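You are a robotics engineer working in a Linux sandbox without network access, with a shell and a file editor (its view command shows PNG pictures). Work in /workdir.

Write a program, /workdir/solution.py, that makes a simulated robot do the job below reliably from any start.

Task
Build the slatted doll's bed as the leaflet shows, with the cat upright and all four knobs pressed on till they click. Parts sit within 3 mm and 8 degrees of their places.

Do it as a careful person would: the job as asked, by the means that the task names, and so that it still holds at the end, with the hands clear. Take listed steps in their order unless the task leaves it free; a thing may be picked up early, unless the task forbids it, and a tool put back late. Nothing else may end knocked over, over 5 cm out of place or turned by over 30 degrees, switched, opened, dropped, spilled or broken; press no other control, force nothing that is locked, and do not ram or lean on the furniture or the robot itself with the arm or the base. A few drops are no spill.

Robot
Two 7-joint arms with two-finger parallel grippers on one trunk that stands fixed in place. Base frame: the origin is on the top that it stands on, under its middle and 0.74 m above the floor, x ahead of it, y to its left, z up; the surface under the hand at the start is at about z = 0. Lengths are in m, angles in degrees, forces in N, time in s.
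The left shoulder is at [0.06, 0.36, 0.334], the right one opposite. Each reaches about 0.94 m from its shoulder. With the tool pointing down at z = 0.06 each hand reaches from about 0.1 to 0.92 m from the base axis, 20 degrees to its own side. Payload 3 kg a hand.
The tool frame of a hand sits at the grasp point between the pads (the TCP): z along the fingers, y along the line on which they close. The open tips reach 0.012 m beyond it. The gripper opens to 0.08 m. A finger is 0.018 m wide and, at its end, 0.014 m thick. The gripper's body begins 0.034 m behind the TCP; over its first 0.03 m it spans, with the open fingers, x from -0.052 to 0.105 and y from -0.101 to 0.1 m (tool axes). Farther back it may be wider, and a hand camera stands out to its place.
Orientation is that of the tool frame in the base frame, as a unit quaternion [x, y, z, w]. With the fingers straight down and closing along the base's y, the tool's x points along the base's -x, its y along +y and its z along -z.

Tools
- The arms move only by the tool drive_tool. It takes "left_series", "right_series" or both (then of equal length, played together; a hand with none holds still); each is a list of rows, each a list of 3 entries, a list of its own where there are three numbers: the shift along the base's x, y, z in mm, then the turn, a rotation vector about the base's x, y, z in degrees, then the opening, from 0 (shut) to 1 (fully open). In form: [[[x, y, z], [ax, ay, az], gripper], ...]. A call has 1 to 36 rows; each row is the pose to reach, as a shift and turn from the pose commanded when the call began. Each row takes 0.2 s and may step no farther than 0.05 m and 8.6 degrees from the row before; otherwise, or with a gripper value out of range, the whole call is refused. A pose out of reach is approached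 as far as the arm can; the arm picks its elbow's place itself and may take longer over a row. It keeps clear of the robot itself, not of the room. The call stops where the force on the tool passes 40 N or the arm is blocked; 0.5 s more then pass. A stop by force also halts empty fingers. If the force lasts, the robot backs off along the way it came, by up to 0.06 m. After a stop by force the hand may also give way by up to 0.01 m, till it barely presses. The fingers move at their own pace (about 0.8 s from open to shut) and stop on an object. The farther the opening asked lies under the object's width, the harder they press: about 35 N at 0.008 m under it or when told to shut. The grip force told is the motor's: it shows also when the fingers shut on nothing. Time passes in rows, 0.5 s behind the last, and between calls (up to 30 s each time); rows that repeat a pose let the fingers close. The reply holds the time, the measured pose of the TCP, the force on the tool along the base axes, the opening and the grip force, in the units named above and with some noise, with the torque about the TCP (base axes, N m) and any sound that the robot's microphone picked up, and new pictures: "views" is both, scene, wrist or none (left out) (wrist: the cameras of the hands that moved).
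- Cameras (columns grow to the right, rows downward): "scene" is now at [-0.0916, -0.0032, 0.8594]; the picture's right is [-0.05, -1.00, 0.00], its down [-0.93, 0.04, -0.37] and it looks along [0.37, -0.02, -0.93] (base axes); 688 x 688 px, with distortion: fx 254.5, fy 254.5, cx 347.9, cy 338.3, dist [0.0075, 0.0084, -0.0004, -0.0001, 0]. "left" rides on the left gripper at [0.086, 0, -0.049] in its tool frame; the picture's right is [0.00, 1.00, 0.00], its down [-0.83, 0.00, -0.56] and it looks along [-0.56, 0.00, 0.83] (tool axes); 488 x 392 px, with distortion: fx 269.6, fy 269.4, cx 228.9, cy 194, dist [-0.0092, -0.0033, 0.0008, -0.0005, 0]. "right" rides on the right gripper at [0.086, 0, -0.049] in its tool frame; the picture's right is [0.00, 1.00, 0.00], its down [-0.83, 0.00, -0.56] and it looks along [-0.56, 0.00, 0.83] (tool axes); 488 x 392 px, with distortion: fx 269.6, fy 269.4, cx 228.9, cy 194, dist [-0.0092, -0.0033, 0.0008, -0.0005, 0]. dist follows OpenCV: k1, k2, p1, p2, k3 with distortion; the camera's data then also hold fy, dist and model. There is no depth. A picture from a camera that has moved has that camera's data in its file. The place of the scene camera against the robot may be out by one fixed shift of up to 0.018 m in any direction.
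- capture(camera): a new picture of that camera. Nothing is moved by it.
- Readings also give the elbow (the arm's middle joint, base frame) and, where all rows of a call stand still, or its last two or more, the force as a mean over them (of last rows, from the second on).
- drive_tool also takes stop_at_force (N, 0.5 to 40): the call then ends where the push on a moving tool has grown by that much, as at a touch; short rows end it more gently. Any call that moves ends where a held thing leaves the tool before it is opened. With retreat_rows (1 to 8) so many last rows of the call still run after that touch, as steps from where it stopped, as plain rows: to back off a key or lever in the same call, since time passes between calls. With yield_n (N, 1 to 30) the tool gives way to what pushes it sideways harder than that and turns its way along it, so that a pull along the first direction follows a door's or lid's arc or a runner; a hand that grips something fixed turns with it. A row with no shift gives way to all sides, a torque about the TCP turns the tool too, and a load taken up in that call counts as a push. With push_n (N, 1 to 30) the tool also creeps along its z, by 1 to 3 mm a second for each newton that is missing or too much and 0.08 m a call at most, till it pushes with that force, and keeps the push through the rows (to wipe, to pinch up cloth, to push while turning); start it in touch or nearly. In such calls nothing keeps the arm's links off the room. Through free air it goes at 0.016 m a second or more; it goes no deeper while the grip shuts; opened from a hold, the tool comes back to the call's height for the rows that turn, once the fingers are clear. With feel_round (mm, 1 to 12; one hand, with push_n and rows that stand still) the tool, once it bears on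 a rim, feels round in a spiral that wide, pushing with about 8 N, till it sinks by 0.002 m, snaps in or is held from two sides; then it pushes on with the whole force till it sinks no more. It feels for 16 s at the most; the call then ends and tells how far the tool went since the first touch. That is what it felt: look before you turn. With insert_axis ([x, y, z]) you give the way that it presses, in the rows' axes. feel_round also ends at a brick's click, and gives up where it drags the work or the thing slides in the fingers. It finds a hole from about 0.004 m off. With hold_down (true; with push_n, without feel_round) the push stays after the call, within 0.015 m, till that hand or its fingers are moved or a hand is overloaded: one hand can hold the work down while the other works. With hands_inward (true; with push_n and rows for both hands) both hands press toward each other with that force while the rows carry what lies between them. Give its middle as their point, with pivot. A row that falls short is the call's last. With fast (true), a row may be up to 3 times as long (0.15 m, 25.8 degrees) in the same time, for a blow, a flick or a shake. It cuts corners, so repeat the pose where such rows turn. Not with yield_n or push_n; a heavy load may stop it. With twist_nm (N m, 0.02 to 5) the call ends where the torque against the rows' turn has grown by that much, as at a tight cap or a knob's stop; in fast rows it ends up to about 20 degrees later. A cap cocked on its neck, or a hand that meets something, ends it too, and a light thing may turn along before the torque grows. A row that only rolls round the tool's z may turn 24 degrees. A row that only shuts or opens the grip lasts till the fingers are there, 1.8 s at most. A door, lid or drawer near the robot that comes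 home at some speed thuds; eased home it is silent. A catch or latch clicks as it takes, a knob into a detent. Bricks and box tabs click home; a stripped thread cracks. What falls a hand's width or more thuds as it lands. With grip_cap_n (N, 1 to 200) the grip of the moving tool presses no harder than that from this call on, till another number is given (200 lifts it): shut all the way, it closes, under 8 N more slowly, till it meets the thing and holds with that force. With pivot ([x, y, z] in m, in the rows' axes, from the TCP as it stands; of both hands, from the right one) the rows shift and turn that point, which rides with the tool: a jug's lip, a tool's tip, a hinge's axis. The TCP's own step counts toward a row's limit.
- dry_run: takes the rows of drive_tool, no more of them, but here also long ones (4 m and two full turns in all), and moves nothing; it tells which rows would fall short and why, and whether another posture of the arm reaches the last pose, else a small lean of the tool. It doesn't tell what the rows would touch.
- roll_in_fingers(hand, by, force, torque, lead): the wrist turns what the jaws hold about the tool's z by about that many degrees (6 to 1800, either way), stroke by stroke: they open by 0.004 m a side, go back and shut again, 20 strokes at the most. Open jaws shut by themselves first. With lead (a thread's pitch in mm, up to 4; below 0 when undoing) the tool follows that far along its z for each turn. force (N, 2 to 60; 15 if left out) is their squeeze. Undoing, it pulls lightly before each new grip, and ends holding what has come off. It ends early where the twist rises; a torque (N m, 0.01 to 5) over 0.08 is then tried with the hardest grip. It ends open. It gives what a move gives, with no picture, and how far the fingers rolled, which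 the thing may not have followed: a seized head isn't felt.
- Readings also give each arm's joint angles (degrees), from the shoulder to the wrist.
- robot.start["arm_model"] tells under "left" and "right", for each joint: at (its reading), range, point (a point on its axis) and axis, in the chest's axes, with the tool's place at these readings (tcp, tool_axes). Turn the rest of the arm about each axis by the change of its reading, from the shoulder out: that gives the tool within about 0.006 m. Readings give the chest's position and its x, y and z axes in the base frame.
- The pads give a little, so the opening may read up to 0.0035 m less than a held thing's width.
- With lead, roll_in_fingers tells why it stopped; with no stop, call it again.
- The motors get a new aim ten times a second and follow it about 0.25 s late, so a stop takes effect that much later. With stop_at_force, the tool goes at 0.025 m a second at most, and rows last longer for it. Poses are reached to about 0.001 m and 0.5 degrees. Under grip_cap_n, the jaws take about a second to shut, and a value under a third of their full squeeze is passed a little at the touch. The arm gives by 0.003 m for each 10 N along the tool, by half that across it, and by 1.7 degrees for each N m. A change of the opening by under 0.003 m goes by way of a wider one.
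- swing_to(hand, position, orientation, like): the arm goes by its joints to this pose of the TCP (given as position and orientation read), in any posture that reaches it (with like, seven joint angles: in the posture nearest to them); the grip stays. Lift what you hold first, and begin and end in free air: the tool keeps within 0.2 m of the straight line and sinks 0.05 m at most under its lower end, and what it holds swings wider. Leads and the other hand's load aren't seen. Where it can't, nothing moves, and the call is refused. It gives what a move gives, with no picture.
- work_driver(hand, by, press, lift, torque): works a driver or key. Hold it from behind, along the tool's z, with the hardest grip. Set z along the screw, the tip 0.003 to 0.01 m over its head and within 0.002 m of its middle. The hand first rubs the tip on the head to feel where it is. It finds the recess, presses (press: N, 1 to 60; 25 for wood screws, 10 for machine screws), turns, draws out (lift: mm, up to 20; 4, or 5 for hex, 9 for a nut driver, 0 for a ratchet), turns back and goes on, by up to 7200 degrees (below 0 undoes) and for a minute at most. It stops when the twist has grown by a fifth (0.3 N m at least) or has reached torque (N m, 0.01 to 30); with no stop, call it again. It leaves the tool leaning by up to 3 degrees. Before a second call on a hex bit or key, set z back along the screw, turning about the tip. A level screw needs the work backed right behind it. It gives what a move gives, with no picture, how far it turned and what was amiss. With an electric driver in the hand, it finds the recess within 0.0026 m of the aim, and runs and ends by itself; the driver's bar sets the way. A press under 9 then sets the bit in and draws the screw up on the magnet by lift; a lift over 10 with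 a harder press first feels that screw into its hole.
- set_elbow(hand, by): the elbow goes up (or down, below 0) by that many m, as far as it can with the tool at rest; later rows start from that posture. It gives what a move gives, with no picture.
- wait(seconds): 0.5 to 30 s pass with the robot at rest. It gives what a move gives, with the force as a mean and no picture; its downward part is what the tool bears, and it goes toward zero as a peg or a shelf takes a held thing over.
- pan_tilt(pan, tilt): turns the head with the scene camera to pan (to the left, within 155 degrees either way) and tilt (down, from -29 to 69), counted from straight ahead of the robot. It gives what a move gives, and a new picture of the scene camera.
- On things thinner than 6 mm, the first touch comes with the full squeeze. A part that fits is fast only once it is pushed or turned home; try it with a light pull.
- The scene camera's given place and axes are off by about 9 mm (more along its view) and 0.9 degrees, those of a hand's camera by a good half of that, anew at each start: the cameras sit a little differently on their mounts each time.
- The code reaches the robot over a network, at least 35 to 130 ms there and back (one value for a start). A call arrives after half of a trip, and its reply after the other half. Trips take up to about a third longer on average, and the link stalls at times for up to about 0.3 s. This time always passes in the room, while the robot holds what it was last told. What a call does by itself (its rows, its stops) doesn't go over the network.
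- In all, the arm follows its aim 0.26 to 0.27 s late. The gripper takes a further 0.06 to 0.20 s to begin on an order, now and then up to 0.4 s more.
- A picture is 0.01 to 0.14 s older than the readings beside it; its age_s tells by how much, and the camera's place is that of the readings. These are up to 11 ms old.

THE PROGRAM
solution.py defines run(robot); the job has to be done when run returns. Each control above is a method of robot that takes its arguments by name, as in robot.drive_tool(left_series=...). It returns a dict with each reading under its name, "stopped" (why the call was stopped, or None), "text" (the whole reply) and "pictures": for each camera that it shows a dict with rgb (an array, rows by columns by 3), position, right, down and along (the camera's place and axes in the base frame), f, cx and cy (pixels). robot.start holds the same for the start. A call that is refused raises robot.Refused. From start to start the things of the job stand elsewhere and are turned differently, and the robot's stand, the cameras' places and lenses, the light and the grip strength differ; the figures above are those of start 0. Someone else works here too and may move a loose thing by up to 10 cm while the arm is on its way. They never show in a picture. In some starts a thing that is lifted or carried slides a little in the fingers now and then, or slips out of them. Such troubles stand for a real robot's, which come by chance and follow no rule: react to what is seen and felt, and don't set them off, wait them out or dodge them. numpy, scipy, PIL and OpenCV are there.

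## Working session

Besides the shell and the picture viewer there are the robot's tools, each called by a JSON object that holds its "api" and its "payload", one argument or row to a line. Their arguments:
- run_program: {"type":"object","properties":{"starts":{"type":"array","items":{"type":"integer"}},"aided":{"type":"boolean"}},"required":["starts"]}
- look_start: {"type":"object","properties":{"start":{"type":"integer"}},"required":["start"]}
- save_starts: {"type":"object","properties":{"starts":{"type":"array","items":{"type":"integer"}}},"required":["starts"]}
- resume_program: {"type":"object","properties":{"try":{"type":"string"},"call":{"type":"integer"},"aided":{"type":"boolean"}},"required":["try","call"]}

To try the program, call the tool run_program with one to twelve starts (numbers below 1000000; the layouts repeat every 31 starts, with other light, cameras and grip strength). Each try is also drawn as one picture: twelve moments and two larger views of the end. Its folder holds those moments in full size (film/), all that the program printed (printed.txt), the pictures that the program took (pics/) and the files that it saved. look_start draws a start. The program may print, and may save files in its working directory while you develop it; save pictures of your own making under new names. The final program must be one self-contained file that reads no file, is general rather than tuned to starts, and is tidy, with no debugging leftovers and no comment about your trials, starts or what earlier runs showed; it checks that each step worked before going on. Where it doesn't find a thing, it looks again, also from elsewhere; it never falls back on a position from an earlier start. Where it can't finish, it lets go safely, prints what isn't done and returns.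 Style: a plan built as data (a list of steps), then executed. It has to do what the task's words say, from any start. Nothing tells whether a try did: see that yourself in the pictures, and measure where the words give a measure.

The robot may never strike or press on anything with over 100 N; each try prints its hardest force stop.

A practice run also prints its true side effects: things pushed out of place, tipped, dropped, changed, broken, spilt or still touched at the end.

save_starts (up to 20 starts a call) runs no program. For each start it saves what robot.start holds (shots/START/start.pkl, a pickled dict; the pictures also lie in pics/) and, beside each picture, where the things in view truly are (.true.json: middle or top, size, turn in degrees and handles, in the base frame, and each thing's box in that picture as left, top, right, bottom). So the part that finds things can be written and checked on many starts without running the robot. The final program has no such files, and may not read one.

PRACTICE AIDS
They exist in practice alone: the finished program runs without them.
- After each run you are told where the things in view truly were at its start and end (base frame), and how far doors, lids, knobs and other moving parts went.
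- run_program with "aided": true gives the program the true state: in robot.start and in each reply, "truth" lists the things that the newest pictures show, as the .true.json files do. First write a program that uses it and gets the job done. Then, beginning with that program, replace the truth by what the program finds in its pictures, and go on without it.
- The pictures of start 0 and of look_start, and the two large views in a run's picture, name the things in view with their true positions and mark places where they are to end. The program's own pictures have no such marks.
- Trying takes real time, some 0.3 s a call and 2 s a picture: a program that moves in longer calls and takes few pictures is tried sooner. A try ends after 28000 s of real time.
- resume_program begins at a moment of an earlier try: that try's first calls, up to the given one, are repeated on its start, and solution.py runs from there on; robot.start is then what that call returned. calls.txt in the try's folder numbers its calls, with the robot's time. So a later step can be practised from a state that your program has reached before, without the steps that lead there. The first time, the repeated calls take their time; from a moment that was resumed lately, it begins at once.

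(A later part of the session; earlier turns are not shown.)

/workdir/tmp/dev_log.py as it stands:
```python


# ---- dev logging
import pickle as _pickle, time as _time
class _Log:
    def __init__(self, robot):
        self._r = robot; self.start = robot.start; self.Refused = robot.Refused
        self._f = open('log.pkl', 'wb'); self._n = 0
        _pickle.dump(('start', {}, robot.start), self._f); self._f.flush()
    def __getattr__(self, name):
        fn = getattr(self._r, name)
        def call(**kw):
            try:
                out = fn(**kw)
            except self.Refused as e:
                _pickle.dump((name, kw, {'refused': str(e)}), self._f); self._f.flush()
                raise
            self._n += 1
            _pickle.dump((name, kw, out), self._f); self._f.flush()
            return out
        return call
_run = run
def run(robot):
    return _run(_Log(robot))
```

```bash
cd /workdir && wc -l src/* && cat build.sh
```

```text
    95 src/a_head.py
    73 src/b_kin.py
   133 src/c_boxes.py
   197 src/d_shape.py
   207 src/e_view.py
   132 src/f_reach.py
   132 src/g_rig.py
    52 src/h_calibrate.py
   253 src/i_find.py
   176 src/j_bench.py
   186 src/k_grasp.py
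   148 src/l_eyes.py
   251 src/m_route.py
   398 src/n_build.py
    40 src/z_plan.py
  2473 total
#!/bin/bash
# usage: build.sh exp FILE | dev [FILE] | final
cd /workdir
case $1 in
 exp) cat src/[a-y]_*.py $2 tmp/dev_log.py > solution.py;;
 dev) cat src/[a-z]_*.py $2 tmp/dev_log.py > solution.py;;
 final) cat src/[a-z]_*.py | grep -v '#DEV$' > solution.py;;
esac
python -m py_compile solution.py && wc -l solution.py
```

```bash
cd /workdir && cat src/n_build.py
```

```text
# ---------------------------------------------------------------- taking parts up and building them in

DOWNWARD = np.array([0.0, 0.0, -1.0])
SEATED_SPREAD = (0.0005, 0.001, 0.003, 0.03, 0.005, 0.005)
IN_HAND_SPREAD = (0.002, 0.002, 0.002, 0.03, 0.03, 0.03)
LEVEL_TOLERANCE = 0.0028
MOST_MOVES, MOST_FAILURES = 30, 8


class Joint:
    """How a part goes into its place, by heights above it (given in mm): at which it can first touch, under which it
    is safe to let go, and under which it surely is in."""

    def __init__(self, depth, safe, sure, clicks=False):
        self.depth, self.safe, self.sure, self.clicks = depth * MM, safe * MM, sure * MM, clicks


SOCKET = Joint(12, 7, 4)


class Misplaced(Trouble):
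    """Something near a point is not as it was last seen."""

    def __init__(self, words, point):
        super().__init__(words)
        self.point = point


def squared(at, grip):
    """A part's pose in the tool's axes after the pads have centred it and turned it square to them."""
    closing = at[:3, :3] @ grip[:3, 1]
    pad = apply(at @ grip, PAD_MIDDLE)
    square = Rotation.align_vectors([(0, 1, 0)], [closing])[0].as_matrix()
    return shift(pad[0], 0, pad[2]) @ pose(axes=square) @ shift(*-pad) @ at


class Builder(Mover):
    """Carries out the moves that the router plans."""

    def __init__(self, robot):
        super().__init__(robot)
        self.banned, self.active = {hand: [] for hand in HANDS}, HANDS[0]
        self.alarms, self.to_press, self.plainness = [], [], 0.0

    def router(self):
        return Router(self.bench, self.banned)

    def go_above(self, stance):
        self.park(OTHER[stance.hand])
        try:
            self.travel(stance.hand, stance.above, shift(z=stance.rise) @ stance.tool)
        except Dropped:
            raise
        except Trouble:
            self.banned[stance.hand].append(stance.tool)
            raise

    def locate(self, view, part):
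        """Fixes a part's pose from one picture, and tells whether that shows it well enough. Where the part was
        missed once and found again, a poor picture raises no second alarm."""
        blockers = self.bench.known(part)
        at, score = part.followed([view], blockers, 0.005)
        painted, shown = paint_share([view], part.kind, at, blockers)
        note(" seen %.2f p%.2f s%.1f" % (score, painted, shown), (at - part.at)[:2, 3].round(4) / MM, end="")  #DEV
        is_new = all(np.linalg.norm(part.middle - spot) > 0.004 for spot in self.alarms)
        if score < 0.33 and shown > 0.35 and (painted < 0.5 or score < 0.2) and is_new:
            self.alarms.append(part.middle)
            self.bench.miss(part)
            raise Misplaced(f"a {part.kind.name} is not where it was", part.middle)
        part.at = at if score > 0.36 else part.at
        return score > 0.36

    def aim_at(self, part, stance):
        """Looks at a part from the side and from above, and gives the tool's pose for gripping it."""
        hand, closing = stance.hand, stance.tool[:3, 1]
        across, hold = unit(np.cross(closing, UP)), inverse(part.at) @ stance.tool
        azimuth = np.degrees(np.arctan2(closing[1], closing[0]))
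        side = self.look(hand, part.middle, 0.11 + 0.7 * part.kind.shape.radius, (azimuth, azimuth + 180), 30.0)
        is_sided = side and self.locate(side, part)
        from_side = part.at
        self.go_above(stance)
        self.locate(self.rig.view(hand), part)
        if is_sided:
            part.at = shift(*across * (across @ (from_side - part.at)[:3, 3])) @ part.at
        return part.at @ hold

    def back_off(self, stance, level):
        """Opens the jaws, and draws the hand up from the level at which it grips."""
        rig, hand = self.rig, stance.hand
        rig.set_jaws(hand, stance.opening)
        rig.slide(hand, (0, 0, level + stance.rise - rig.tool(hand)[2, 3]))

    def grip(self, part, stance, slack=0.0):
        """Goes down to a part, loose or built in, and shuts the jaws on it; they may close by a slack more than
        its width lets expect. Gives the level of the tool."""
        rig, bench, hand = self.rig, self.bench, stance.hand
        if not 0 <= rig.jaws[hand] - stance.opening < 0.001:
            rig.set_jaws(hand, stance.opening)
        if part in bench.built:
            hold = inverse(bench.frame.at) @ stance.tool
            self.go_above(stance)
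            self.sight(hand)
            tool = bench.frame.at @ hold
        else:
            tool = self.aim_at(part, stance)
        rig.place_tool(hand, shift(z=stance.rise) @ tool)
        stopped = rig.slide(hand, tool[:3, 3] - rig.tool(hand)[:3, 3], 0.005, stop_at_force=8)
        if apart(rig.tool(hand), tool)[0] > 0.003:
            self.banned[hand].append(tool)
            self.back_off(stance, tool[2, 3])
            raise Misplaced(f"the hand did not get down to a {part.kind.name} ({stopped})", tool[:3, 3])
        rig.set_jaws(hand, 0)
        note(" w%.1f" % ((rig.width(hand) - stance.width) / MM), stopped or "", end="")  #DEV
        if not -0.0036 - slack < rig.width(hand) - stance.width < stance.excess + 0.002:
            self.back_off(stance, tool[2, 3])
            raise Misplaced(f"the fingers did not close on a {part.kind.name}", tool[:3, 3])
        return tool[2, 3]

    def take(self, move):
        """Grips a loose part and lifts it; out of its socket only if the holder doesn't come along."""
        rig, part, stance, is_rough = self.rig, move.part, move.source, move.target is None
        hand, alike = stance.hand, inverse(part.at) @ stance.at
        level = self.grip(part, stance, is_rough * stance.width / 2)
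        held = Thing(part.kind, squared(inverse(rig.tool(hand)) @ part.at @ alike, stance.grip))
        held.origin, held.is_askew = part, is_rough or rig.width(hand) > stance.width + 0.0005
        if part.in_holder:
            rig.rows(hand, np.outer(np.minimum(np.arange(1, 11), 6), (0, 0, 0.0026)))
            note(" Fz", rig.force(hand)[2], end="")  #DEV
            if rig.force(hand)[2] < -2.2:
                rig.slide(hand, (0, 0, level - rig.tool(hand)[2, 3]), 0.002, stop_at_force=8)
                self.back_off(stance, level)
                raise Misplaced(f"a {part.kind.name} sticks in the holder", self.bench.holder.middle)
        self.bench.loose.remove(part)
        self.held[hand], rig.holding[hand] = held, rig.width(hand)
        self.plainness = self.shows_in_hand(hand, rig.view(hand))
        rig.slide(hand, (0, 0, level + stance.rise - rig.tool(hand)[2, 3]))

    def shows_in_hand(self, hand, view):
        """How plainly the hand's own camera shows its part where it should be."""
        held = self.held[hand]
        return follow_freely([view], held.kind, view.tool @ held.at, Boxes(), IN_HAND_SPREAD, 1.0)[1]

    def drag(self, move):
        """Slides a thing over the table, and looks where it has got to."""
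        rig, stance, hand = self.rig, move.stance, move.stance.hand
        if move.handle is move.thing:
            stance.opening = 0.0
            rig.set_jaws(hand, 0)
            tool = self.aim_at(move.thing, stance)
            rig.place_tool(hand, shift(z=0.012) @ tool)
            rig.slide(hand, DOWNWARD * 0.016, 0.001, stop_at_force=2)
            note(" press", ((rig.tool(hand) - tool)[:3, 3] / MM).round(1), end="")  #DEV
            level, options = tool[2, 3], dict(push_n=3, insert_axis=DOWNWARD.tolist())
        else:
            level, options = self.grip(move.handle, stance), dict(stop_at_force=15)
        start = rig.tool(hand)
        stopped = rig.slide(hand, move.offset, 0.005, **options)
        offset = (rig.tool(hand) - start)[:3, 3] * [1, 1, 0]
        note(" slid", (offset / MM).round(1), rig.force(hand), stopped, end="")  #DEV
        self.back_off(stance, level)
        self.bench = self.bench.slid(move.thing, offset)
        self.review(hand, move.thing.middle + offset)

    def sight(self, hand):
        """Measures the frame from where the hand hovers over it, and gives the picture."""
        bench, view = self.bench, self.rig.view(hand)
        at, score = track_frame([view], bench.frame.at, bench.known(bench.frame) + self.load(hand).moved(view.tool))
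        note(" | frame %.2f" % score, ((at - bench.frame.at)[:2, 3] / MM).round(1), round(apart(at, bench.frame.at)[1], 2), end="")  #DEV
        if score < 0.55:
            raise Misplaced("the frame is not where it was", bench.frame.middle)
        bench.frame.at = at
        return view

    def press(self, hand, forces):
        """Presses down, ever harder, till a knob clicks."""
        for force in forces:
            if not self.rig.has_clicked():
                self.rig.slide(hand, DOWNWARD * 0.008, 0.001, stop_at_force=force)
                note(" press", force, (self.rig.tool(hand)[:3, 3] / MM).round(1), end="")  #DEV

    def lower(self, hand, goal, joint):
        """Lowers the held part into a joint, feeling for the way in where it lands beside it. Tells whether it
        went in; if not, it is lifted again. Its height reads too high if it has slid in the fingers."""
        rig, held = self.rig, self.held[hand]

        def height():
            return 0.0 if rig.has_clicked() else (rig.tool(hand) @ held.at)[2, 3] - goal[2, 3]

        self.heed_pops()
        rig.place_tool(hand, shift(z=joint.depth + 0.008) @ goal @ inverse(held.at))
        rig.slide(hand, DOWNWARD * (height() + 0.003), 0.001, stop_at_force=4)
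        note(" >", ((rig.tool(hand) @ held.at - goal)[:3, 3] / MM).round(1), end="")  #DEV
        for reach, limit in ((3, joint.sure), (5, joint.safe)):
            if height() > limit:
                t = rig.reading["t"]  #DEV
                rig.rows(hand, np.zeros((3, 3)), push_n=4, feel_round=reach, insert_axis=DOWNWARD.tolist())
                note(" feel", round(rig.reading["t"] - t), ((rig.tool(hand) @ held.at - goal)[:3, 3] / MM).round(1), end="")  #DEV
        if joint.clicks and height() < joint.safe:
            self.press(hand, (8, 14))
        note("", rig.sounds or "", end="")  #DEV
        if -0.002 < height() < joint.safe:
            return True
        rig.slide(hand, (0, 0, max(joint.depth + HOVER - height(), HOVER)), 0.004)
        return False

    def insert(self, hand, step, turned):
        """Lowers the held part into its seat, in two tries at the most. A lath that has swung round in the
        fingers would feel as if it were in, so the picture has to show it in place."""
        for _ in range(2):
            view = self.sight(hand)
            note(" hand %.2f/%.2f" % (self.shows_in_hand(hand, view), self.plainness), end="")  #DEV
            if step.kind is LATH and self.shows_in_hand(hand, view) < min(0.3, 0.5 * self.plainness):
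                break
            if self.lower(hand, self.bench.frame.at @ turned, step.joint):
                return
        self.held[hand].is_askew = True
        raise Trouble(f"a {step.kind.name} would not go in")

    def heed_pops(self):
        """A pop tells that some knob has come off its click: all that are on are then to be pressed again."""
        if "pop" in self.rig.sounds:
            self.to_press = [part for part in self.bench.built if part.kind in (BALL, CAP)]
        self.rig.sounds.clear()

    def press_anew(self, knob, stance, forces):
        """Grips a knob that sits on its dowel, and presses it. Tells whether it clicked."""
        self.active = stance.hand
        level = self.grip(knob, stance)
        self.press(stance.hand, forces)
        self.back_off(stance, level)
        return self.rig.has_clicked()

    def let_go(self, stance, at):
        """Opens the jaws on a part that rests at a pose, and draws the hand up clear of it."""
        rig, hand = self.rig, stance.hand
        top = apply(at, self.held[hand].kind.shape.corners)[:, 2].max()
        self.held[hand] = None
        rig.set_jaws(hand, stance.opening)
        rig.slide(hand, (0, 0, max(0.02, top + 0.032 - rig.tool(hand)[2, 3])))

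    def set_down(self, move):
        """Puts the held part back into the holder, or lowers it till it touches the table."""
        rig, stance, hand = self.rig, move.target, move.target.hand
        held = self.held[hand]
        self.go_above(stance)
        if not move.place.in_holder:
            rig.slide(hand, DOWNWARD * (stance.rise - 0.012), stop_at_force=8)
            rig.slide(hand, DOWNWARD * 0.018, 0.001, stop_at_force=3)
            note(" down", ((rig.tool(hand) @ held.at - stance.at)[:3, 3] / MM).round(1), end="")  #DEV
        elif not self.lower(hand, stance.at, SOCKET):
            held.origin.in_holder = False
            raise Trouble(f"a {held.kind.name} would not go back into the holder")
        self.let_go(stance, stance.at)
        self.bench.loose.append(move.place)
        if held.is_askew:
            self.review(hand, move.place.middle)

    def deliver(self, move, step):
        """Takes the held part to where a move ends. A knob that doesn't click counts as loose till it does."""
        bench, stance = self.bench, move.target
        if move.seat is None:
            return self.set_down(move)
        turned = inverse(bench.frame.at) @ stance.at
        self.go_above(stance)
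        self.insert(stance.hand, step, turned)
        self.let_go(stance, bench.frame.at @ turned)
        if step.joint.clicks and not self.rig.has_clicked():
            self.heed_pops()
            bench.loose.append(Thing(step.kind, stance.at))
            if not self.press_anew(bench.loose[-1], stance, (8, 14)):
                raise Trouble(f"a {step.kind.name} has not clicked on")
            bench.loose.pop()
        self.heed_pops()
        bench.built.append(Thing(step.kind, move.seat))
        if not step.joint.clicks:
            self.check(step)

    def choose(self, steps):
        """The next move for the first of the steps that are left."""
        router, step, held = self.router(), steps[0], self.held[self.active]
        parts = self.bench.parts(step.kind)
        if held:
            is_wanted = held.kind is step.kind and not held.is_askew
            move = router.onward(self.active, held, self.rig.width(self.active), step if is_wanted else None)
        elif parts:
            move = router.rescue(steps) or router.next_move(step) or router.way_out(step)
        else:
            raise Misplaced(f"a {step.kind.name} is nowhere to be seen", self.bench.frame.middle)
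        if move is None:
            self.banned = {hand: [] for hand in HANDS}
            raise Misplaced(f"no hand can bring a {step.kind.name} to its seat", (parts + [self.bench.frame])[0].middle)
        return move

    def advance(self, steps):
        """Makes one move for the first of the steps that are left."""
        if self.to_press and not self.held[self.active]:
            stance = self.router().hold_on(self.to_press[0])
            if not stance:
                raise Trouble("no hand can press a knob again")
            note("\nPRESS", stance.hand[0], round(self.rig.reading["t"]), end="")  #DEV
            self.press_anew(self.to_press[0], stance, (8,))
            note("", self.rig.sounds, end="")  #DEV
            self.to_press.pop(0)
            return self.heed_pops()
        move = self.choose(steps)
        if isinstance(move, Drag):
            note("\nDRAG", move.thing.kind.name, (move.offset / MM).round(), move.handle.kind.name, move.stance.hand[0], round(self.rig.reading["t"]), "c%.1f" % move.cost, end="")  #DEV
            self.active = move.stance.hand
            return self.drag(move)
        note("\n" + move.part.kind.name, "pluck" if move.target is None else "rest" if move.seat is None else (move.seat[:2, 3] / MM).round(), (move.target or move.source).hand[0], round(self.rig.reading["t"]), "c%.1f" % move.cost, end="")  #DEV
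        if move.source:
            self.active = move.source.hand
            self.take(move)
        if move.target and not (move.seat is not None and self.held[self.active].is_askew):
            self.deliver(move, steps[0])

    def fit_at_seat(self, views, part, spread):
        """A built part's pose in these pictures, how sure that is, and how far its corners are off their level."""
        shape, seat, blockers = part.kind.shape, self.bench.frame.at @ part.at, self.bench.known(part)
        upright = pose(apply(seat, shape.middle), seat[:3, [1, 2, 0]])
        at, score = max((follow_freely(views, part.kind, start, blockers, spread, EXPECTED) for start in
                         (seat, search(views, shape, seat, blockers, 0.008, 3.0, plane=upright)[0])), key=lambda found: found[1])
        note(" | %.2f" % score, (apply(inverse(seat) @ at, shape.middle) / MM - shape.middle / MM).round(1), "%.1f" % (np.abs(apply(at - seat, shape.corners)[:, 2]).max() / MM), end="")  #DEV
        return at, score, np.abs(apply(at - seat, shape.corners)[:, 2]).max()

    def check(self, step):
        """Looks whether a step's parts sit in their seats. One that doesn't counts as loose again, or as lacking."""
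        bench, views = self.bench, []
        doubtful = [part for part in bench.built if part.kind is step.kind]
        for aside in (0, 50, -50):
            sides = [(yaw_of(bench.frame.at) + aside, yaw_of(bench.frame.at) + aside + 180)]
            middles = [apply(bench.frame.at, part.middle) for part in doubtful]
            for view in self.look_round(self.active, np.mean(middles, 0), 0.2, sides, 45.0) if doubtful else ():
                at, score = track_frame([view], bench.frame.at, bench.known(bench.frame))
                note("\n CHECK frame %.2f" % score, end="")  #DEV
                bench.frame.at = at if score > 0.55 else bench.frame.at
                fits = [self.fit_at_seat([view], part, SEATED_SPREAD) for part in doubtful]
                doubtful = [part for part, (_, score, off) in zip(doubtful, fits) if score < 0.5 or off > LEVEL_TOLERANCE]
                views.append(view)
        for part in doubtful if len(views) > 1 else ():
            at, score, off = self.fit_at_seat(views, part, FREE_SPREAD)
            painted, shown = paint_share(views, part.kind, bench.frame.at @ part.at, bench.known(part))
            note(" ALL painted %.2f" % painted, end="")  #DEV
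            if score > LIKELY and off > LEVEL_TOLERANCE:
                bench.built.remove(part)
                bench.loose.append(Thing(part.kind, at))
            elif score <= LIKELY and painted < 0.5 < shown:
                bench.built.remove(part)
        if any(part not in bench.built for part in doubtful):
            raise Misplaced(f"a {step.kind.name} is not in its seat", bench.frame.middle)

    def carry_out(self, steps):
        """Does the first of the steps that are left, trying again after whatever goes wrong on the way."""
        moves, failures = 0, 0
        while self.bench.open_seats(steps[0]) or self.to_press:
            moves += 1
            if moves > MOST_MOVES:
                raise Trouble(f"no way was found to {steps[0].name}")
            try:
                self.advance(steps)
            except Trouble as trouble:
                note("\n !", repr(trouble), self.rig.reading["t"], self.rig.tool(self.active)[:3, 3].round(3))  #DEV
                failures += 1
                if failures > MOST_FAILURES:
                    raise
                self.recover(trouble)

    def recover(self, trouble):
        """Finds out how things stand after a trouble."""
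        hand = self.active
        if isinstance(trouble, Dropped):
            self.held[hand] = None
            self.rig.set_jaws(hand, 0.04)
            self.review(hand, self.rig.tool(hand)[:3, 3])
        elif isinstance(trouble, Misplaced):
            try:
                self.review(hand, trouble.point)
            except Dropped as drop:
                self.recover(drop)

    def stand_clear(self):
        """Puts down what is still held, and takes both hands away from the work."""
        rig, hand = self.rig, self.active
        with contextlib.suppress(Trouble):
            move = self.held[hand] and self.router().onward(hand, self.held[hand], rig.width(hand), None)
            if move:
                self.set_down(move)
        with contextlib.suppress(Trouble):
            if rig.holding[hand]:
                rig.slide(hand, DOWNWARD * rig.tool(hand)[2, 3], 0.004, stop_at_force=3)
                rig.set_jaws(hand, rig.width(hand) + 0.012)
                rig.slide(hand, (0, 0, 0.06))
        self.held[hand] = None
        for hand in (hand, OTHER[hand]):
            with contextlib.suppress(Trouble):
                self.park(hand)
```

```bash
cd /workdir && cat src/a_head.py src/c_boxes.py src/f_reach.py src/g_rig.py
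```

```text
"""Builds the slatted doll's bed with two arms, guided by the hand cameras and the force readings."""
import contextlib
import copy
import functools
import itertools
import re

import cv2
import numpy as np
from scipy import ndimage
from scipy.optimize import least_squares
from scipy.spatial.transform import Rotation

HANDS = ("left", "right")
OTHER = {"left": "right", "right": "left"}
MM = 0.001
VERBOSE = 0  #DEV
def note(*words, end="\n"):  #DEV
    with open("log.txt", "a") as f: print(*words, end=end, file=f)  #DEV


class Trouble(Exception):
    """A step did not go as planned."""


# ---------------------------------------------------------------- poses (4 x 4 matrices)

def pose(position=(0, 0, 0), axes=np.eye(3)):
    out = np.eye(4)
    out[:3, :3], out[:3, 3] = axes, position
    return out


def shift(x=0.0, y=0.0, z=0.0):
    return pose((x, y, z))


def axes_about(axis, radians):
    """Rotation matrices about axis 0, 1 or 2, for one angle or an array of them."""
    radians = np.asarray(radians, float)
    i, j = (axis + 1) % 3, (axis + 2) % 3
    out = np.zeros(radians.shape + (3, 3))
    out[..., axis, axis] = 1
    out[..., i, i] = out[..., j, j] = np.cos(radians)
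    out[..., j, i] = np.sin(radians)
    out[..., i, j] = -out[..., j, i]
    return out


def turn(axis, degrees):
    return pose(axes=axes_about("xyz".index(axis), np.radians(degrees)))


def twist(values):
    """The pose for a shift (m) and a rotation vector (radians)."""
    return pose(values[:3], cv2.Rodrigues(np.array(values[3:6], float))[0])


def inverse(a):
    return pose(-a[:3, :3].T @ a[:3, 3], a[:3, :3].T)


def apply(a, points):
    return np.asarray(points, float) @ a[:3, :3].T + a[:3, 3]


def unit(vectors):
    vectors = np.asarray(vectors, float)
    return vectors / np.maximum(np.linalg.norm(vectors, axis=-1, keepdims=True), 1e-12)


def difference(a, b):
    """The shift (m) and the rotation vector (degrees), in base axes, that take pose a to pose b."""
    return b[:3, 3] - a[:3, 3], Rotation.from_matrix(b[:3, :3] @ a[:3, :3].T).as_rotvec(degrees=True)


def apart(a, b):
    """Distance (m) and angle (degrees) between two poses."""
    return tuple(float(np.linalg.norm(v)) for v in difference(a, b))


def between(a, b, share):
    step, spin = difference(a, b)
    return pose(a[:3, 3] + share * step, Rotation.from_rotvec(share * spin, degrees=True).as_matrix() @ a[:3, :3])


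def yaw_of(a):
    return float(np.degrees(np.arctan2(a[1, 0], a[0, 0])))


def wrap(degrees, period=360.0):
    return (degrees + period / 2) % period - period / 2


DOWN = turn("y", 180)


# ---------------------------------------------------------------- boxes: what takes up room and hides things

class Boxes:
    """Boxes by pose and half size, each with a rounded skin of its own thickness."""

    def __init__(self, where=(), half=(), skin=0.0):
        self.where = np.reshape(np.asarray(where, float), (-1, 4, 4))
        self.half = np.reshape(np.asarray(half, float), (-1, 3))
        self.skin = np.zeros(len(self.half)) + skin

    def __len__(self):
        return len(self.half)

    def __getitem__(self, index):
        return Boxes(self.where[index], self.half[index], self.skin[index])

    def __add__(self, other):
        return Boxes(np.concatenate([self.where, other.where]), np.concatenate([self.half, other.half]),
                     np.concatenate([self.skin, other.skin]))

    def grown(self, by):
        return Boxes(self.where, self.half, self.skin + by)

    def moved(self, poses):
        """The boxes at one pose, or at each of several in turn."""
        poses = np.reshape(poses, (-1, 1, 4, 4))
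        return Boxes(poses @ self.where, np.tile(self.half, (len(poses), 1)), np.tile(self.skin, len(poses)))


def joined(boxes):
    return sum(boxes, Boxes())


def box(low, high, skin=0.0):
    """A box between two corners, in mm."""
    corners = np.array([low, high]) * MM
    return Boxes(shift(*corners.mean(0)), np.abs(corners[1] - corners[0]) / 2, skin * MM)


def rod(start, end, radius):
    """A rod with round ends between two points, in mm."""
    start, end = np.array(start) * MM, np.array(end) * MM
    axes = Rotation.align_vectors([end - start], [(0, 0, 1)])[0].as_matrix()
    return Boxes(pose((start + end) / 2, axes), (0, 0, np.linalg.norm(end - start) / 2), radius * MM)


def nearest_within(where, half, points):
    own = np.einsum("...ji,...j->...i", where[..., :3, :3], points - where[..., :3, 3])
    return where[..., :3, 3] + np.einsum("...ij,...j->...i", where[..., :3, :3], np.clip(own, -half, half))


def gaps(one, two, far=0.03):
    """For each of the first boxes, the room between it and the second ones: below 0 where they meet."""
    out = np.full(len(one), far)
    if not len(one) or not len(two):
        return out
    middles = one.where[:, :3, 3]
    own = (middles - two.where[:, None, :3, 3]) @ two.where[:, :3, :3]
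    rough = np.linalg.norm(np.maximum(np.abs(own) - two.half[:, None], 0), axis=2) - two.skin[:, None]
    j, i = np.nonzero(rough - np.linalg.norm(one.half, axis=1) - one.skin < far)
    a, b = one[i], two[j]
    on_b = b.where[:, :3, 3]
    for _ in range(3):
        on_a = nearest_within(a.where, a.half, on_b)
        on_b = nearest_within(b.where, b.half, on_a)
    axes_a, axes_b = a.where[:, :3, :3].transpose(0, 2, 1), b.where[:, :3, :3].transpose(0, 2, 1)
    crossed = np.cross(axes_a[:, :, None], axes_b[:, None]).reshape(-1, 9, 3)
    ways = np.concatenate([axes_a, axes_b, crossed, (on_b - on_a)[:, None]], 1)
    lengths = np.linalg.norm(ways, axis=2)
    room = (np.abs(ways @ (b.where[:, :3, 3:] - a.where[:, :3, 3:]))
            - np.abs(ways @ a.where[:, :3, :3]) @ a.half[:, :, None]
            - np.abs(ways @ b.where[:, :3, :3]) @ b.half[:, :, None])[..., 0]
    room = np.where(lengths > 1e-6, room / np.maximum(lengths, 1e-6), -1).max(1)
    np.minimum.at(out, i, room - a.skin - b.skin)
    return out


def hidden(points, eye, boxes, slack=0.0):
    """Which of the points lie behind one of the boxes, seen from the eye."""
    out = np.zeros(len(points), bool)
    rays = points - eye
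    lengths = np.linalg.norm(rays, axis=1)
    short = 1 - (max(slack, 0) * 2 + 0.5 * MM) / lengths
    half = boxes.half + boxes.skin[:, None] + slack
    towards, sizes = boxes.where[:, :3, 3] - eye, np.linalg.norm(half, axis=1)
    along = towards @ (rays / lengths[:, None]).T
    aside = (towards ** 2).sum(1)[:, None] - along ** 2
    j, i = np.nonzero((aside < sizes[:, None] ** 2) & (along > -sizes[:, None]) & (along < lengths + sizes[:, None]))
    axes = boxes.where[:, :3, :3]
    start, way = -np.einsum("bji,bj->bi", axes, towards)[j], np.einsum("bji,bj->bi", axes[j], rays[i])
    way[np.abs(way) < 1e-9] = 1e-9
    one, two = (-half[j] - start) / way, (half[j] - start) / way
    enter, leave = np.minimum(one, two).max(1), np.maximum(one, two).min(1)
    out[i[(enter < leave) & (enter > 0) & (enter < short[i])]] = True
    return out


# ---------------------------------------------------------------- the robot's body

MOUNT = shift(0.086, 0, -0.049) @ turn("y", -34.2) @ turn("z", 90)
TABLE = box((-400, -2000, -300), (1200, 2000, 0))
MAST = box((-70, -25, 70), (70, 25, 106), 2) + rod((0, 0, 0), (0, 0, 35), 46) + rod((0, 0, 100), (-160, 0, 850), 17)
PEDESTAL = (box((-154, -85, 0), (25, 85, 12), 10) + box((-110, -25, 0), (10, 25, 25), 60)
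            + rod((0, 0, 0), (0, 0, 270), 64))
PEDESTALS = joined(PEDESTAL.moved(shift(*SHOULDER[hand][:2])) for hand in HANDS)
LINKS = {0: rod((0, -70, 0), (0, 70, 0), 62),
         2: rod((0, 0, 0), (0, 0, 220), 62) + rod((0, 0, 220), (82, 0, 316), 62),
         3: rod((0, -55, 0), (0, 55, 0), 58) + rod((0, 0, 0), (-82, 0, 100), 62),
         4: (rod((0, 0, -280), (0, 0, -220), 60) + rod((0, 50, -200), (0, 85, -30), 42)
             + rod((0, 0, 0), (0, 80, 0), 52)),
         5: rod((0, 0, 0), (-88, 0, 0), 48)}
WRIST = rod((0, 0, -130), (0, 0, -255), 47)
PALM = (box((-18, -97, -145), (18, 97, -38), 4) + box((-52, -18, -82), (-20, 18, -42))
        + box((-14, -14, -27), (14, 14, 1)).moved(MOUNT) + rod((25, 0, -92), (85, 0, -72), 7))
FINGER = (box((-9, 0, -5.5), (9, 14.5, 12)) + box((-10.5, 13, -34), (10.5, 26.5, -22))
          + box((-10, -10, -36), (10, 0, -2)).moved(shift(0, 0.0145, 0.012) @ turn("x", 19.4)))
PAD = np.array([(x, 0, z) for x in np.arange(-8.5, 9) for z in np.arange(-4.5, 12)]) * MM
PAD_MIDDLE = PAD.mean(0)


def finger_boxes(opening):
    return FINGER.moved([shift(y=opening / 2), turn("z", 180) @ shift(y=opening / 2)])


def hand_boxes(opening):
    return finger_boxes(opening) + PALM + WRIST.grown(0.004)


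def arm_boxes(hand, joints, links=tuple(LINKS)):
    poses = link_poses(hand, joints)
    return joined(LINKS[k].moved(poses[:, k]) for k in links)


# ---------------------------------------------------------------- where an arm can be, and its ways

PARKED = np.array([-55.0, -35, 0, 125, 0, 90, -45])
ARM_MARGIN, BODY_MARGIN, TRAVEL_MARGIN = 0.012, 0.010, 0.015
LINK_MARGIN, PEDESTAL_MARGIN = 0.024, 0.03
LEAST_REACH, CROWDED = 0.246, 0.29


def from_shoulder(hand, tools):
    """How far the wrist is from a shoulder, for tool poses."""
    wrists = tools[..., :3, 3] - WRIST_TO_TOOL[2] * tools[..., :3, 2]
    return np.linalg.norm(wrists - SHOULDER[hand], axis=-1)


def parked_boxes(hand):
    return arm_boxes(hand, PARKED) + hand_boxes(0.08).moved(tool_pose(hand, PARKED))


class Arm:
    """One arm among obstacles, with the jaws at some opening and perhaps a load (boxes in the tool's axes)."""

    def __init__(self, hand, things, other_arm, opening=0.08, load=Boxes()):
        self.hand, self.things, self.opening, self.load = hand, things + TABLE, opening, load
        self.foreign, self.body = MAST + other_arm, MAST + other_arm + PEDESTALS.grown(PEDESTAL_MARGIN)

    def hand_room(self, tools):
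        """For tool poses, the least room from the hand and its load to the things and to the robot's body."""
        tools = np.reshape(tools, (-1, 4, 4))
        boxes = (hand_boxes(self.opening) + self.load).moved(tools)
        return tuple(gaps(boxes, others).reshape(len(tools), -1).min(1) for others in (self.things, self.body))

    def links_room(self, joints):
        """For rows of joint angles, the least room that the links have beyond their margins."""
        poses = link_poses(self.hand, joints)
        rooms, palm = [from_shoulder(self.hand, poses[:, 6]) - LEAST_REACH], PALM + WRIST
        around = self.things.grown(ARM_MARGIN) + self.foreign.grown(LINK_MARGIN)
        for k, link in LINKS.items():
            others = around if k < 4 else around + PEDESTALS.grown(ARM_MARGIN)
            rooms.append(gaps(link.moved(poses[:, k]), others, 0.001).reshape(-1, len(link)).min(1))
        for k in (0, 2):
            own = palm.moved(np.linalg.inv(poses[:, k]) @ poses[:, 6])
            rooms.append(gaps(own, LINKS[k].grown(BODY_MARGIN), 0.001).reshape(-1, len(palm)).min(1))
        return np.min(rooms, 0)

    def posture(self, tool, near=None, limit=12.0):
        """The easiest free posture for a tool pose and its strain; with near, one that is also close to that."""
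        rows = postures(self.hand, tool, 3.0)
        costs = strain(rows) + (0 if near is None else (((rows - near) / 25) ** 2).sum(1))
        order = np.argsort(costs)[:(costs < limit).sum()]
        for some in (order[:1], order[1:40:3]):
            free = some[self.links_room(rows[some]) > 0] if len(some) else some
            if len(free):
                return rows[free[0]], float(costs[free[0]])
        return None, np.inf

    def column(self, tool, joints, rise):
        """Postures along a straight shift of the tool, 3 cm apart at most, or None where the arm can't follow."""
        rows = [joints]
        count = int(np.ceil(np.linalg.norm(rise) / 0.03))
        for k in range(1, count + 1):
            rows.append(self.posture(shift(*np.multiply(rise, k / count)) @ tool, rows[-1], 26.0)[0])
            if rows[-1] is None or np.abs(rows[-1] - rows[-2]).max() > 25:
                return None
        return rows

    def clear(self, start, end, growth=0.1):
        """Whether the even turn of all joints from one posture to another is free. Where an end has less room than
        the margins ask for, the room has to grow on the way from there."""
        rows = np.linspace(start, end, int(np.abs(end - start) @ [0.8, 0.8, 0.5, 0.5, 0.3, 0.3, 0.15] / 1.2) + 3)
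        tools = link_poses(self.hand, rows)[:, 6]
        gone = np.append(0, np.linalg.norm(np.diff(tools[:, :3, 3], axis=0), axis=1).cumsum())

        def enough(room):
            least = np.minimum(room[0] + growth * gone, room[-1] + growth * (gone[-1] - gone))
            return (room >= np.minimum(0, least - 0.002)).all()

        things, body = self.hand_room(tools)
        return enough(things - TRAVEL_MARGIN) and enough(body - BODY_MARGIN) and enough(self.links_room(rows))

    def room(self, joints):
        """The least room that a posture leaves beyond the margins for travel."""
        things, body = self.hand_room(tool_pose(self.hand, joints))
        return min(things[0] - TRAVEL_MARGIN, body[0] - BODY_MARGIN, self.links_room(joints)[0])

    def ladder(self, joints):
        """Postures that take the tool up from a posture in steps, as far as the arm gets."""
        rungs, tool = [joints], tool_pose(self.hand, joints)
        outward = unit((tool[:3, 3] - SHOULDER[self.hand]) * [1, 1, 0])
        while tool[2, 3] < 0.42 and len(rungs) < 9:
            for aside, up in ((0, 0.06), (0.04, 0.06), (-0.04, 0.06), (0.05, 0.02), (-0.05, 0.02)):
                higher = shift(*(outward * aside + [0, 0, up])) @ tool
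                rung = self.posture(higher, rungs[-1], 45.0)[0]
                if (rung is not None and self.room(rung) > min(0, self.room(rungs[-1]) - 0.001)
                        and self.clear(rungs[-1], rung, 0.0)):
                    rungs, tool = rungs + [rung], higher
                    break
            else:
                break
        return rungs

    def way(self, start, end, random, roundabout=False):
        """Postures to swing through, from the one after start to end; None if no free way is found."""
        if not roundabout and self.clear(start, end):
            return [end]
        up, down = self.ladder(start), self.ladder(end)
        pairs = sorted(itertools.product(range(len(up)), range(len(down))), key=lambda p: sum(p) + max(p))
        for i, j in pairs[1:] * (not roundabout):
            if self.clear(up[i], down[j]):
                return self.straightened(up[:i + 1] + down[j::-1])
        for attempt in range(150):
            i, j = random.integers(len(up)), random.integers(len(down))
            via = up[i] + random.uniform() * (down[j] - up[i])
            via += random.uniform(0, 0.7) * (np.array([via[0], -15, 0, 105, 0, 70, via[6]]) - via)
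            via = np.clip(via + random.normal(size=7) * (8 + attempt / 6), JOINT_LOW + 10, JOINT_HIGH - 10)
            if self.room(via) > 0 and self.clear(up[i], via) and self.clear(via, down[j]):
                return self.straightened(up[:i + 1] + [via]) + self.straightened([via] + down[j::-1])
        return None

    def straightened(self, rows):
        out, i = [], 0
        while i < len(rows) - 1:
            i = next(j for j in range(len(rows) - 1, i, -1) if j == i + 1 or self.clear(rows[i], rows[j]))
            out.append(rows[i])
        return out


def camera_pose(target, distance, azimuth, lean):
    """The tool pose from which its camera looks at a point: toward the azimuth, leaning from straight down."""
    camera = shift(*target) @ turn("z", azimuth) @ turn("y", -lean) @ DOWN @ turn("z", 90) @ shift(z=-distance)
    return camera @ inverse(MOUNT)


# ---------------------------------------------------------------- driving the robot

class Dropped(Trouble):
    """What a hand held has left it."""


class Refusal(Trouble):
    """The robot would not carry out a call."""


class Rig:
    """The robot's calls, with the last readings and what each hand holds."""

    def __init__(self, robot):
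        self.robot, self.reading = robot, robot.start
        self.jaws = {hand: min(self.width(hand), 0.08) for hand in HANDS}
        self.holding, self.sounds = dict.fromkeys(HANDS), []
        self.cameras = {hand: Camera() for hand in HANDS}

    def tool(self, hand):
        return pose(self.reading[f"{hand}_position"], Rotation.from_quat(self.reading[f"{hand}_orientation"]).as_matrix())

    def joints(self, hand):
        return np.array(self.reading[f"{hand}_joint angles"], float)

    def width(self, hand):
        return float(self.reading[f"{hand}_grip_width"])

    def force(self, hand):
        return np.array(self.reading[f"{hand}_ft_force"], float)

    def boxes(self, hand):
        return arm_boxes(hand, self.joints(hand)) + hand_boxes(self.width(hand)).moved(self.tool(hand))

    def has_clicked(self):
        """Whether a knob has clicked home since the sounds were cleared, and no knob has popped off after that."""
        return [sound for sound in ["pop"] + self.sounds if sound != "thud"][-1] != "pop"

    def ask(self, name, **arguments):
        try:
            return getattr(self.robot, name)(**arguments)
        except self.robot.Refused as refusal:
            raise Refusal(f"{name} was refused: {refusal}") from None

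    def call(self, name, **arguments):
        """Makes a call that moves the robot; tells why it was stopped, if it was."""
        self.reading = self.ask(name, **arguments)
        for line in self.reading["text"].splitlines():
            self.sounds += re.findall(r"snap|click|pop|thud", line) if line.startswith("heard") else []
        for hand, width in self.holding.items():
            if width is not None and self.width(hand) < width - max(0.003, 0.25 * width):
                self.holding[hand] = None
                raise Dropped(hand)
        return self.reading["stopped"]

    def view(self, hand):
        body = MAST + PEDESTALS + self.boxes(OTHER[hand]) + finger_boxes(self.width(hand)).moved(self.tool(hand))
        return View(self.robot.capture(camera=hand)["pictures"][hand], self.cameras[hand], self.tool(hand), body)

    def swing_to(self, hand, tool, like):
        stopped = self.call("swing_to", hand=hand, position=tool[:3, 3].tolist(),
                            orientation=Rotation.from_matrix(tool[:3, :3]).as_quat().tolist(), like=like.tolist())
        if stopped or apart(self.tool(hand), tool)[0] > 0.006:
            raise Trouble(f"the {hand} arm did not get there ({stopped})")

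    def swing(self, hand, joints, tool=None):
        """Turns all joints evenly, in pieces short enough for the tool to go nearly straight. Close to the robot's
        body swings are refused: there it goes on by rows, in which the arm picks its own posture, and gives False."""
        rows = np.linspace(self.joints(hand), joints, 17)
        tools = link_poses(hand, rows)[:, 6]
        tools[-1] = tools[-1] if tool is None else tool
        for end in (16, 8, 4, 2):
            points = tools[:end + 1, :3, 3]
            bow = np.linalg.norm(points - np.linspace(points[0], points[-1], end + 1), axis=1).max()
            if bow < 0.12 and points[:, 2].min() > min(points[0, 2], points[-1, 2]) - 0.03:
                try:
                    self.swing_to(hand, tools[end], rows[end])
                    return end == 16 or self.swing(hand, joints, tool)
                except Refusal:
                    if np.abs(rows[end] - rows[0]).max() < 40:
                        break
        if not any(self.lead(hand, tools[2:end + 1:2]) for end in (16, 8, 4)):
            raise Refusal(f"the {hand} arm can't go that way")
        return False

    def lead(self, hand, tools, pace=0.025):
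        """Leads the tool through poses by rows, if a dry run finds them all in reach. Tells whether it did."""
        way = [self.tool(hand)]
        for tool in tools:
            distance, angle = apart(way[-1], tool)
            count = int(max(distance / pace, angle / 6)) + 1
            way += [between(way[-1], tool, k / count) for k in range(1, count + 1)]
        shifts, turns = zip(*(difference(way[0], tool) for tool in way[1:] + way[-1:]))
        if len(way) > 36 or np.linalg.norm(turns, axis=1).max() > 170:
            return False
        if "fall short" in self.ask("dry_run", **self.series(hand, shifts, turns))["text"]:
            return False
        note(" lead", end="")  #DEV
        stopped = self.rows(hand, shifts, turns)
        if apart(self.tool(hand), way[-1])[0] > 0.006:
            raise Trouble(f"the {hand} arm did not get there ({stopped})")
        return True

    def place_tool(self, hand, tool):
        """Goes to a pose close by: by a swing, which ends more exactly, or else by rows."""
        try:
            self.swing_to(hand, tool, self.joints(hand))
        except Refusal:
            if not self.lead(hand, [tool], 0.01):
                raise

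    def series(self, hand, shifts, turns):
        return {f"{hand}_series": [[(np.asarray(step) / MM).tolist(), np.asarray(spin, float).tolist(), self.jaws[hand] / 0.08]
                                   for step, spin in zip(shifts, turns)]}

    def rows(self, hand, shifts, turns=None, **options):
        """Plays shifts (m) and turns (degrees) from the pose at hand; tells why they were stopped, if they were."""
        turns = np.zeros((len(shifts), 3)) if turns is None else turns
        return self.call("drive_tool", **self.series(hand, shifts, turns), **options)

    def slide(self, hand, offset, pace=0.012, **options):
        """Goes straight by an offset, at a pace in m per row."""
        count = int(np.clip(np.ceil(np.linalg.norm(offset) / pace), 1, 35))
        return self.rows(hand, np.outer(np.minimum(np.arange(1, count + 2) / count, 1), offset), **options)

    def set_jaws(self, hand, opening):
        self.jaws[hand] = float(np.clip(opening, 0, 0.08))
        if opening > 0:
            self.holding[hand] = None
        self.rows(hand, np.zeros((1, 3)))
```

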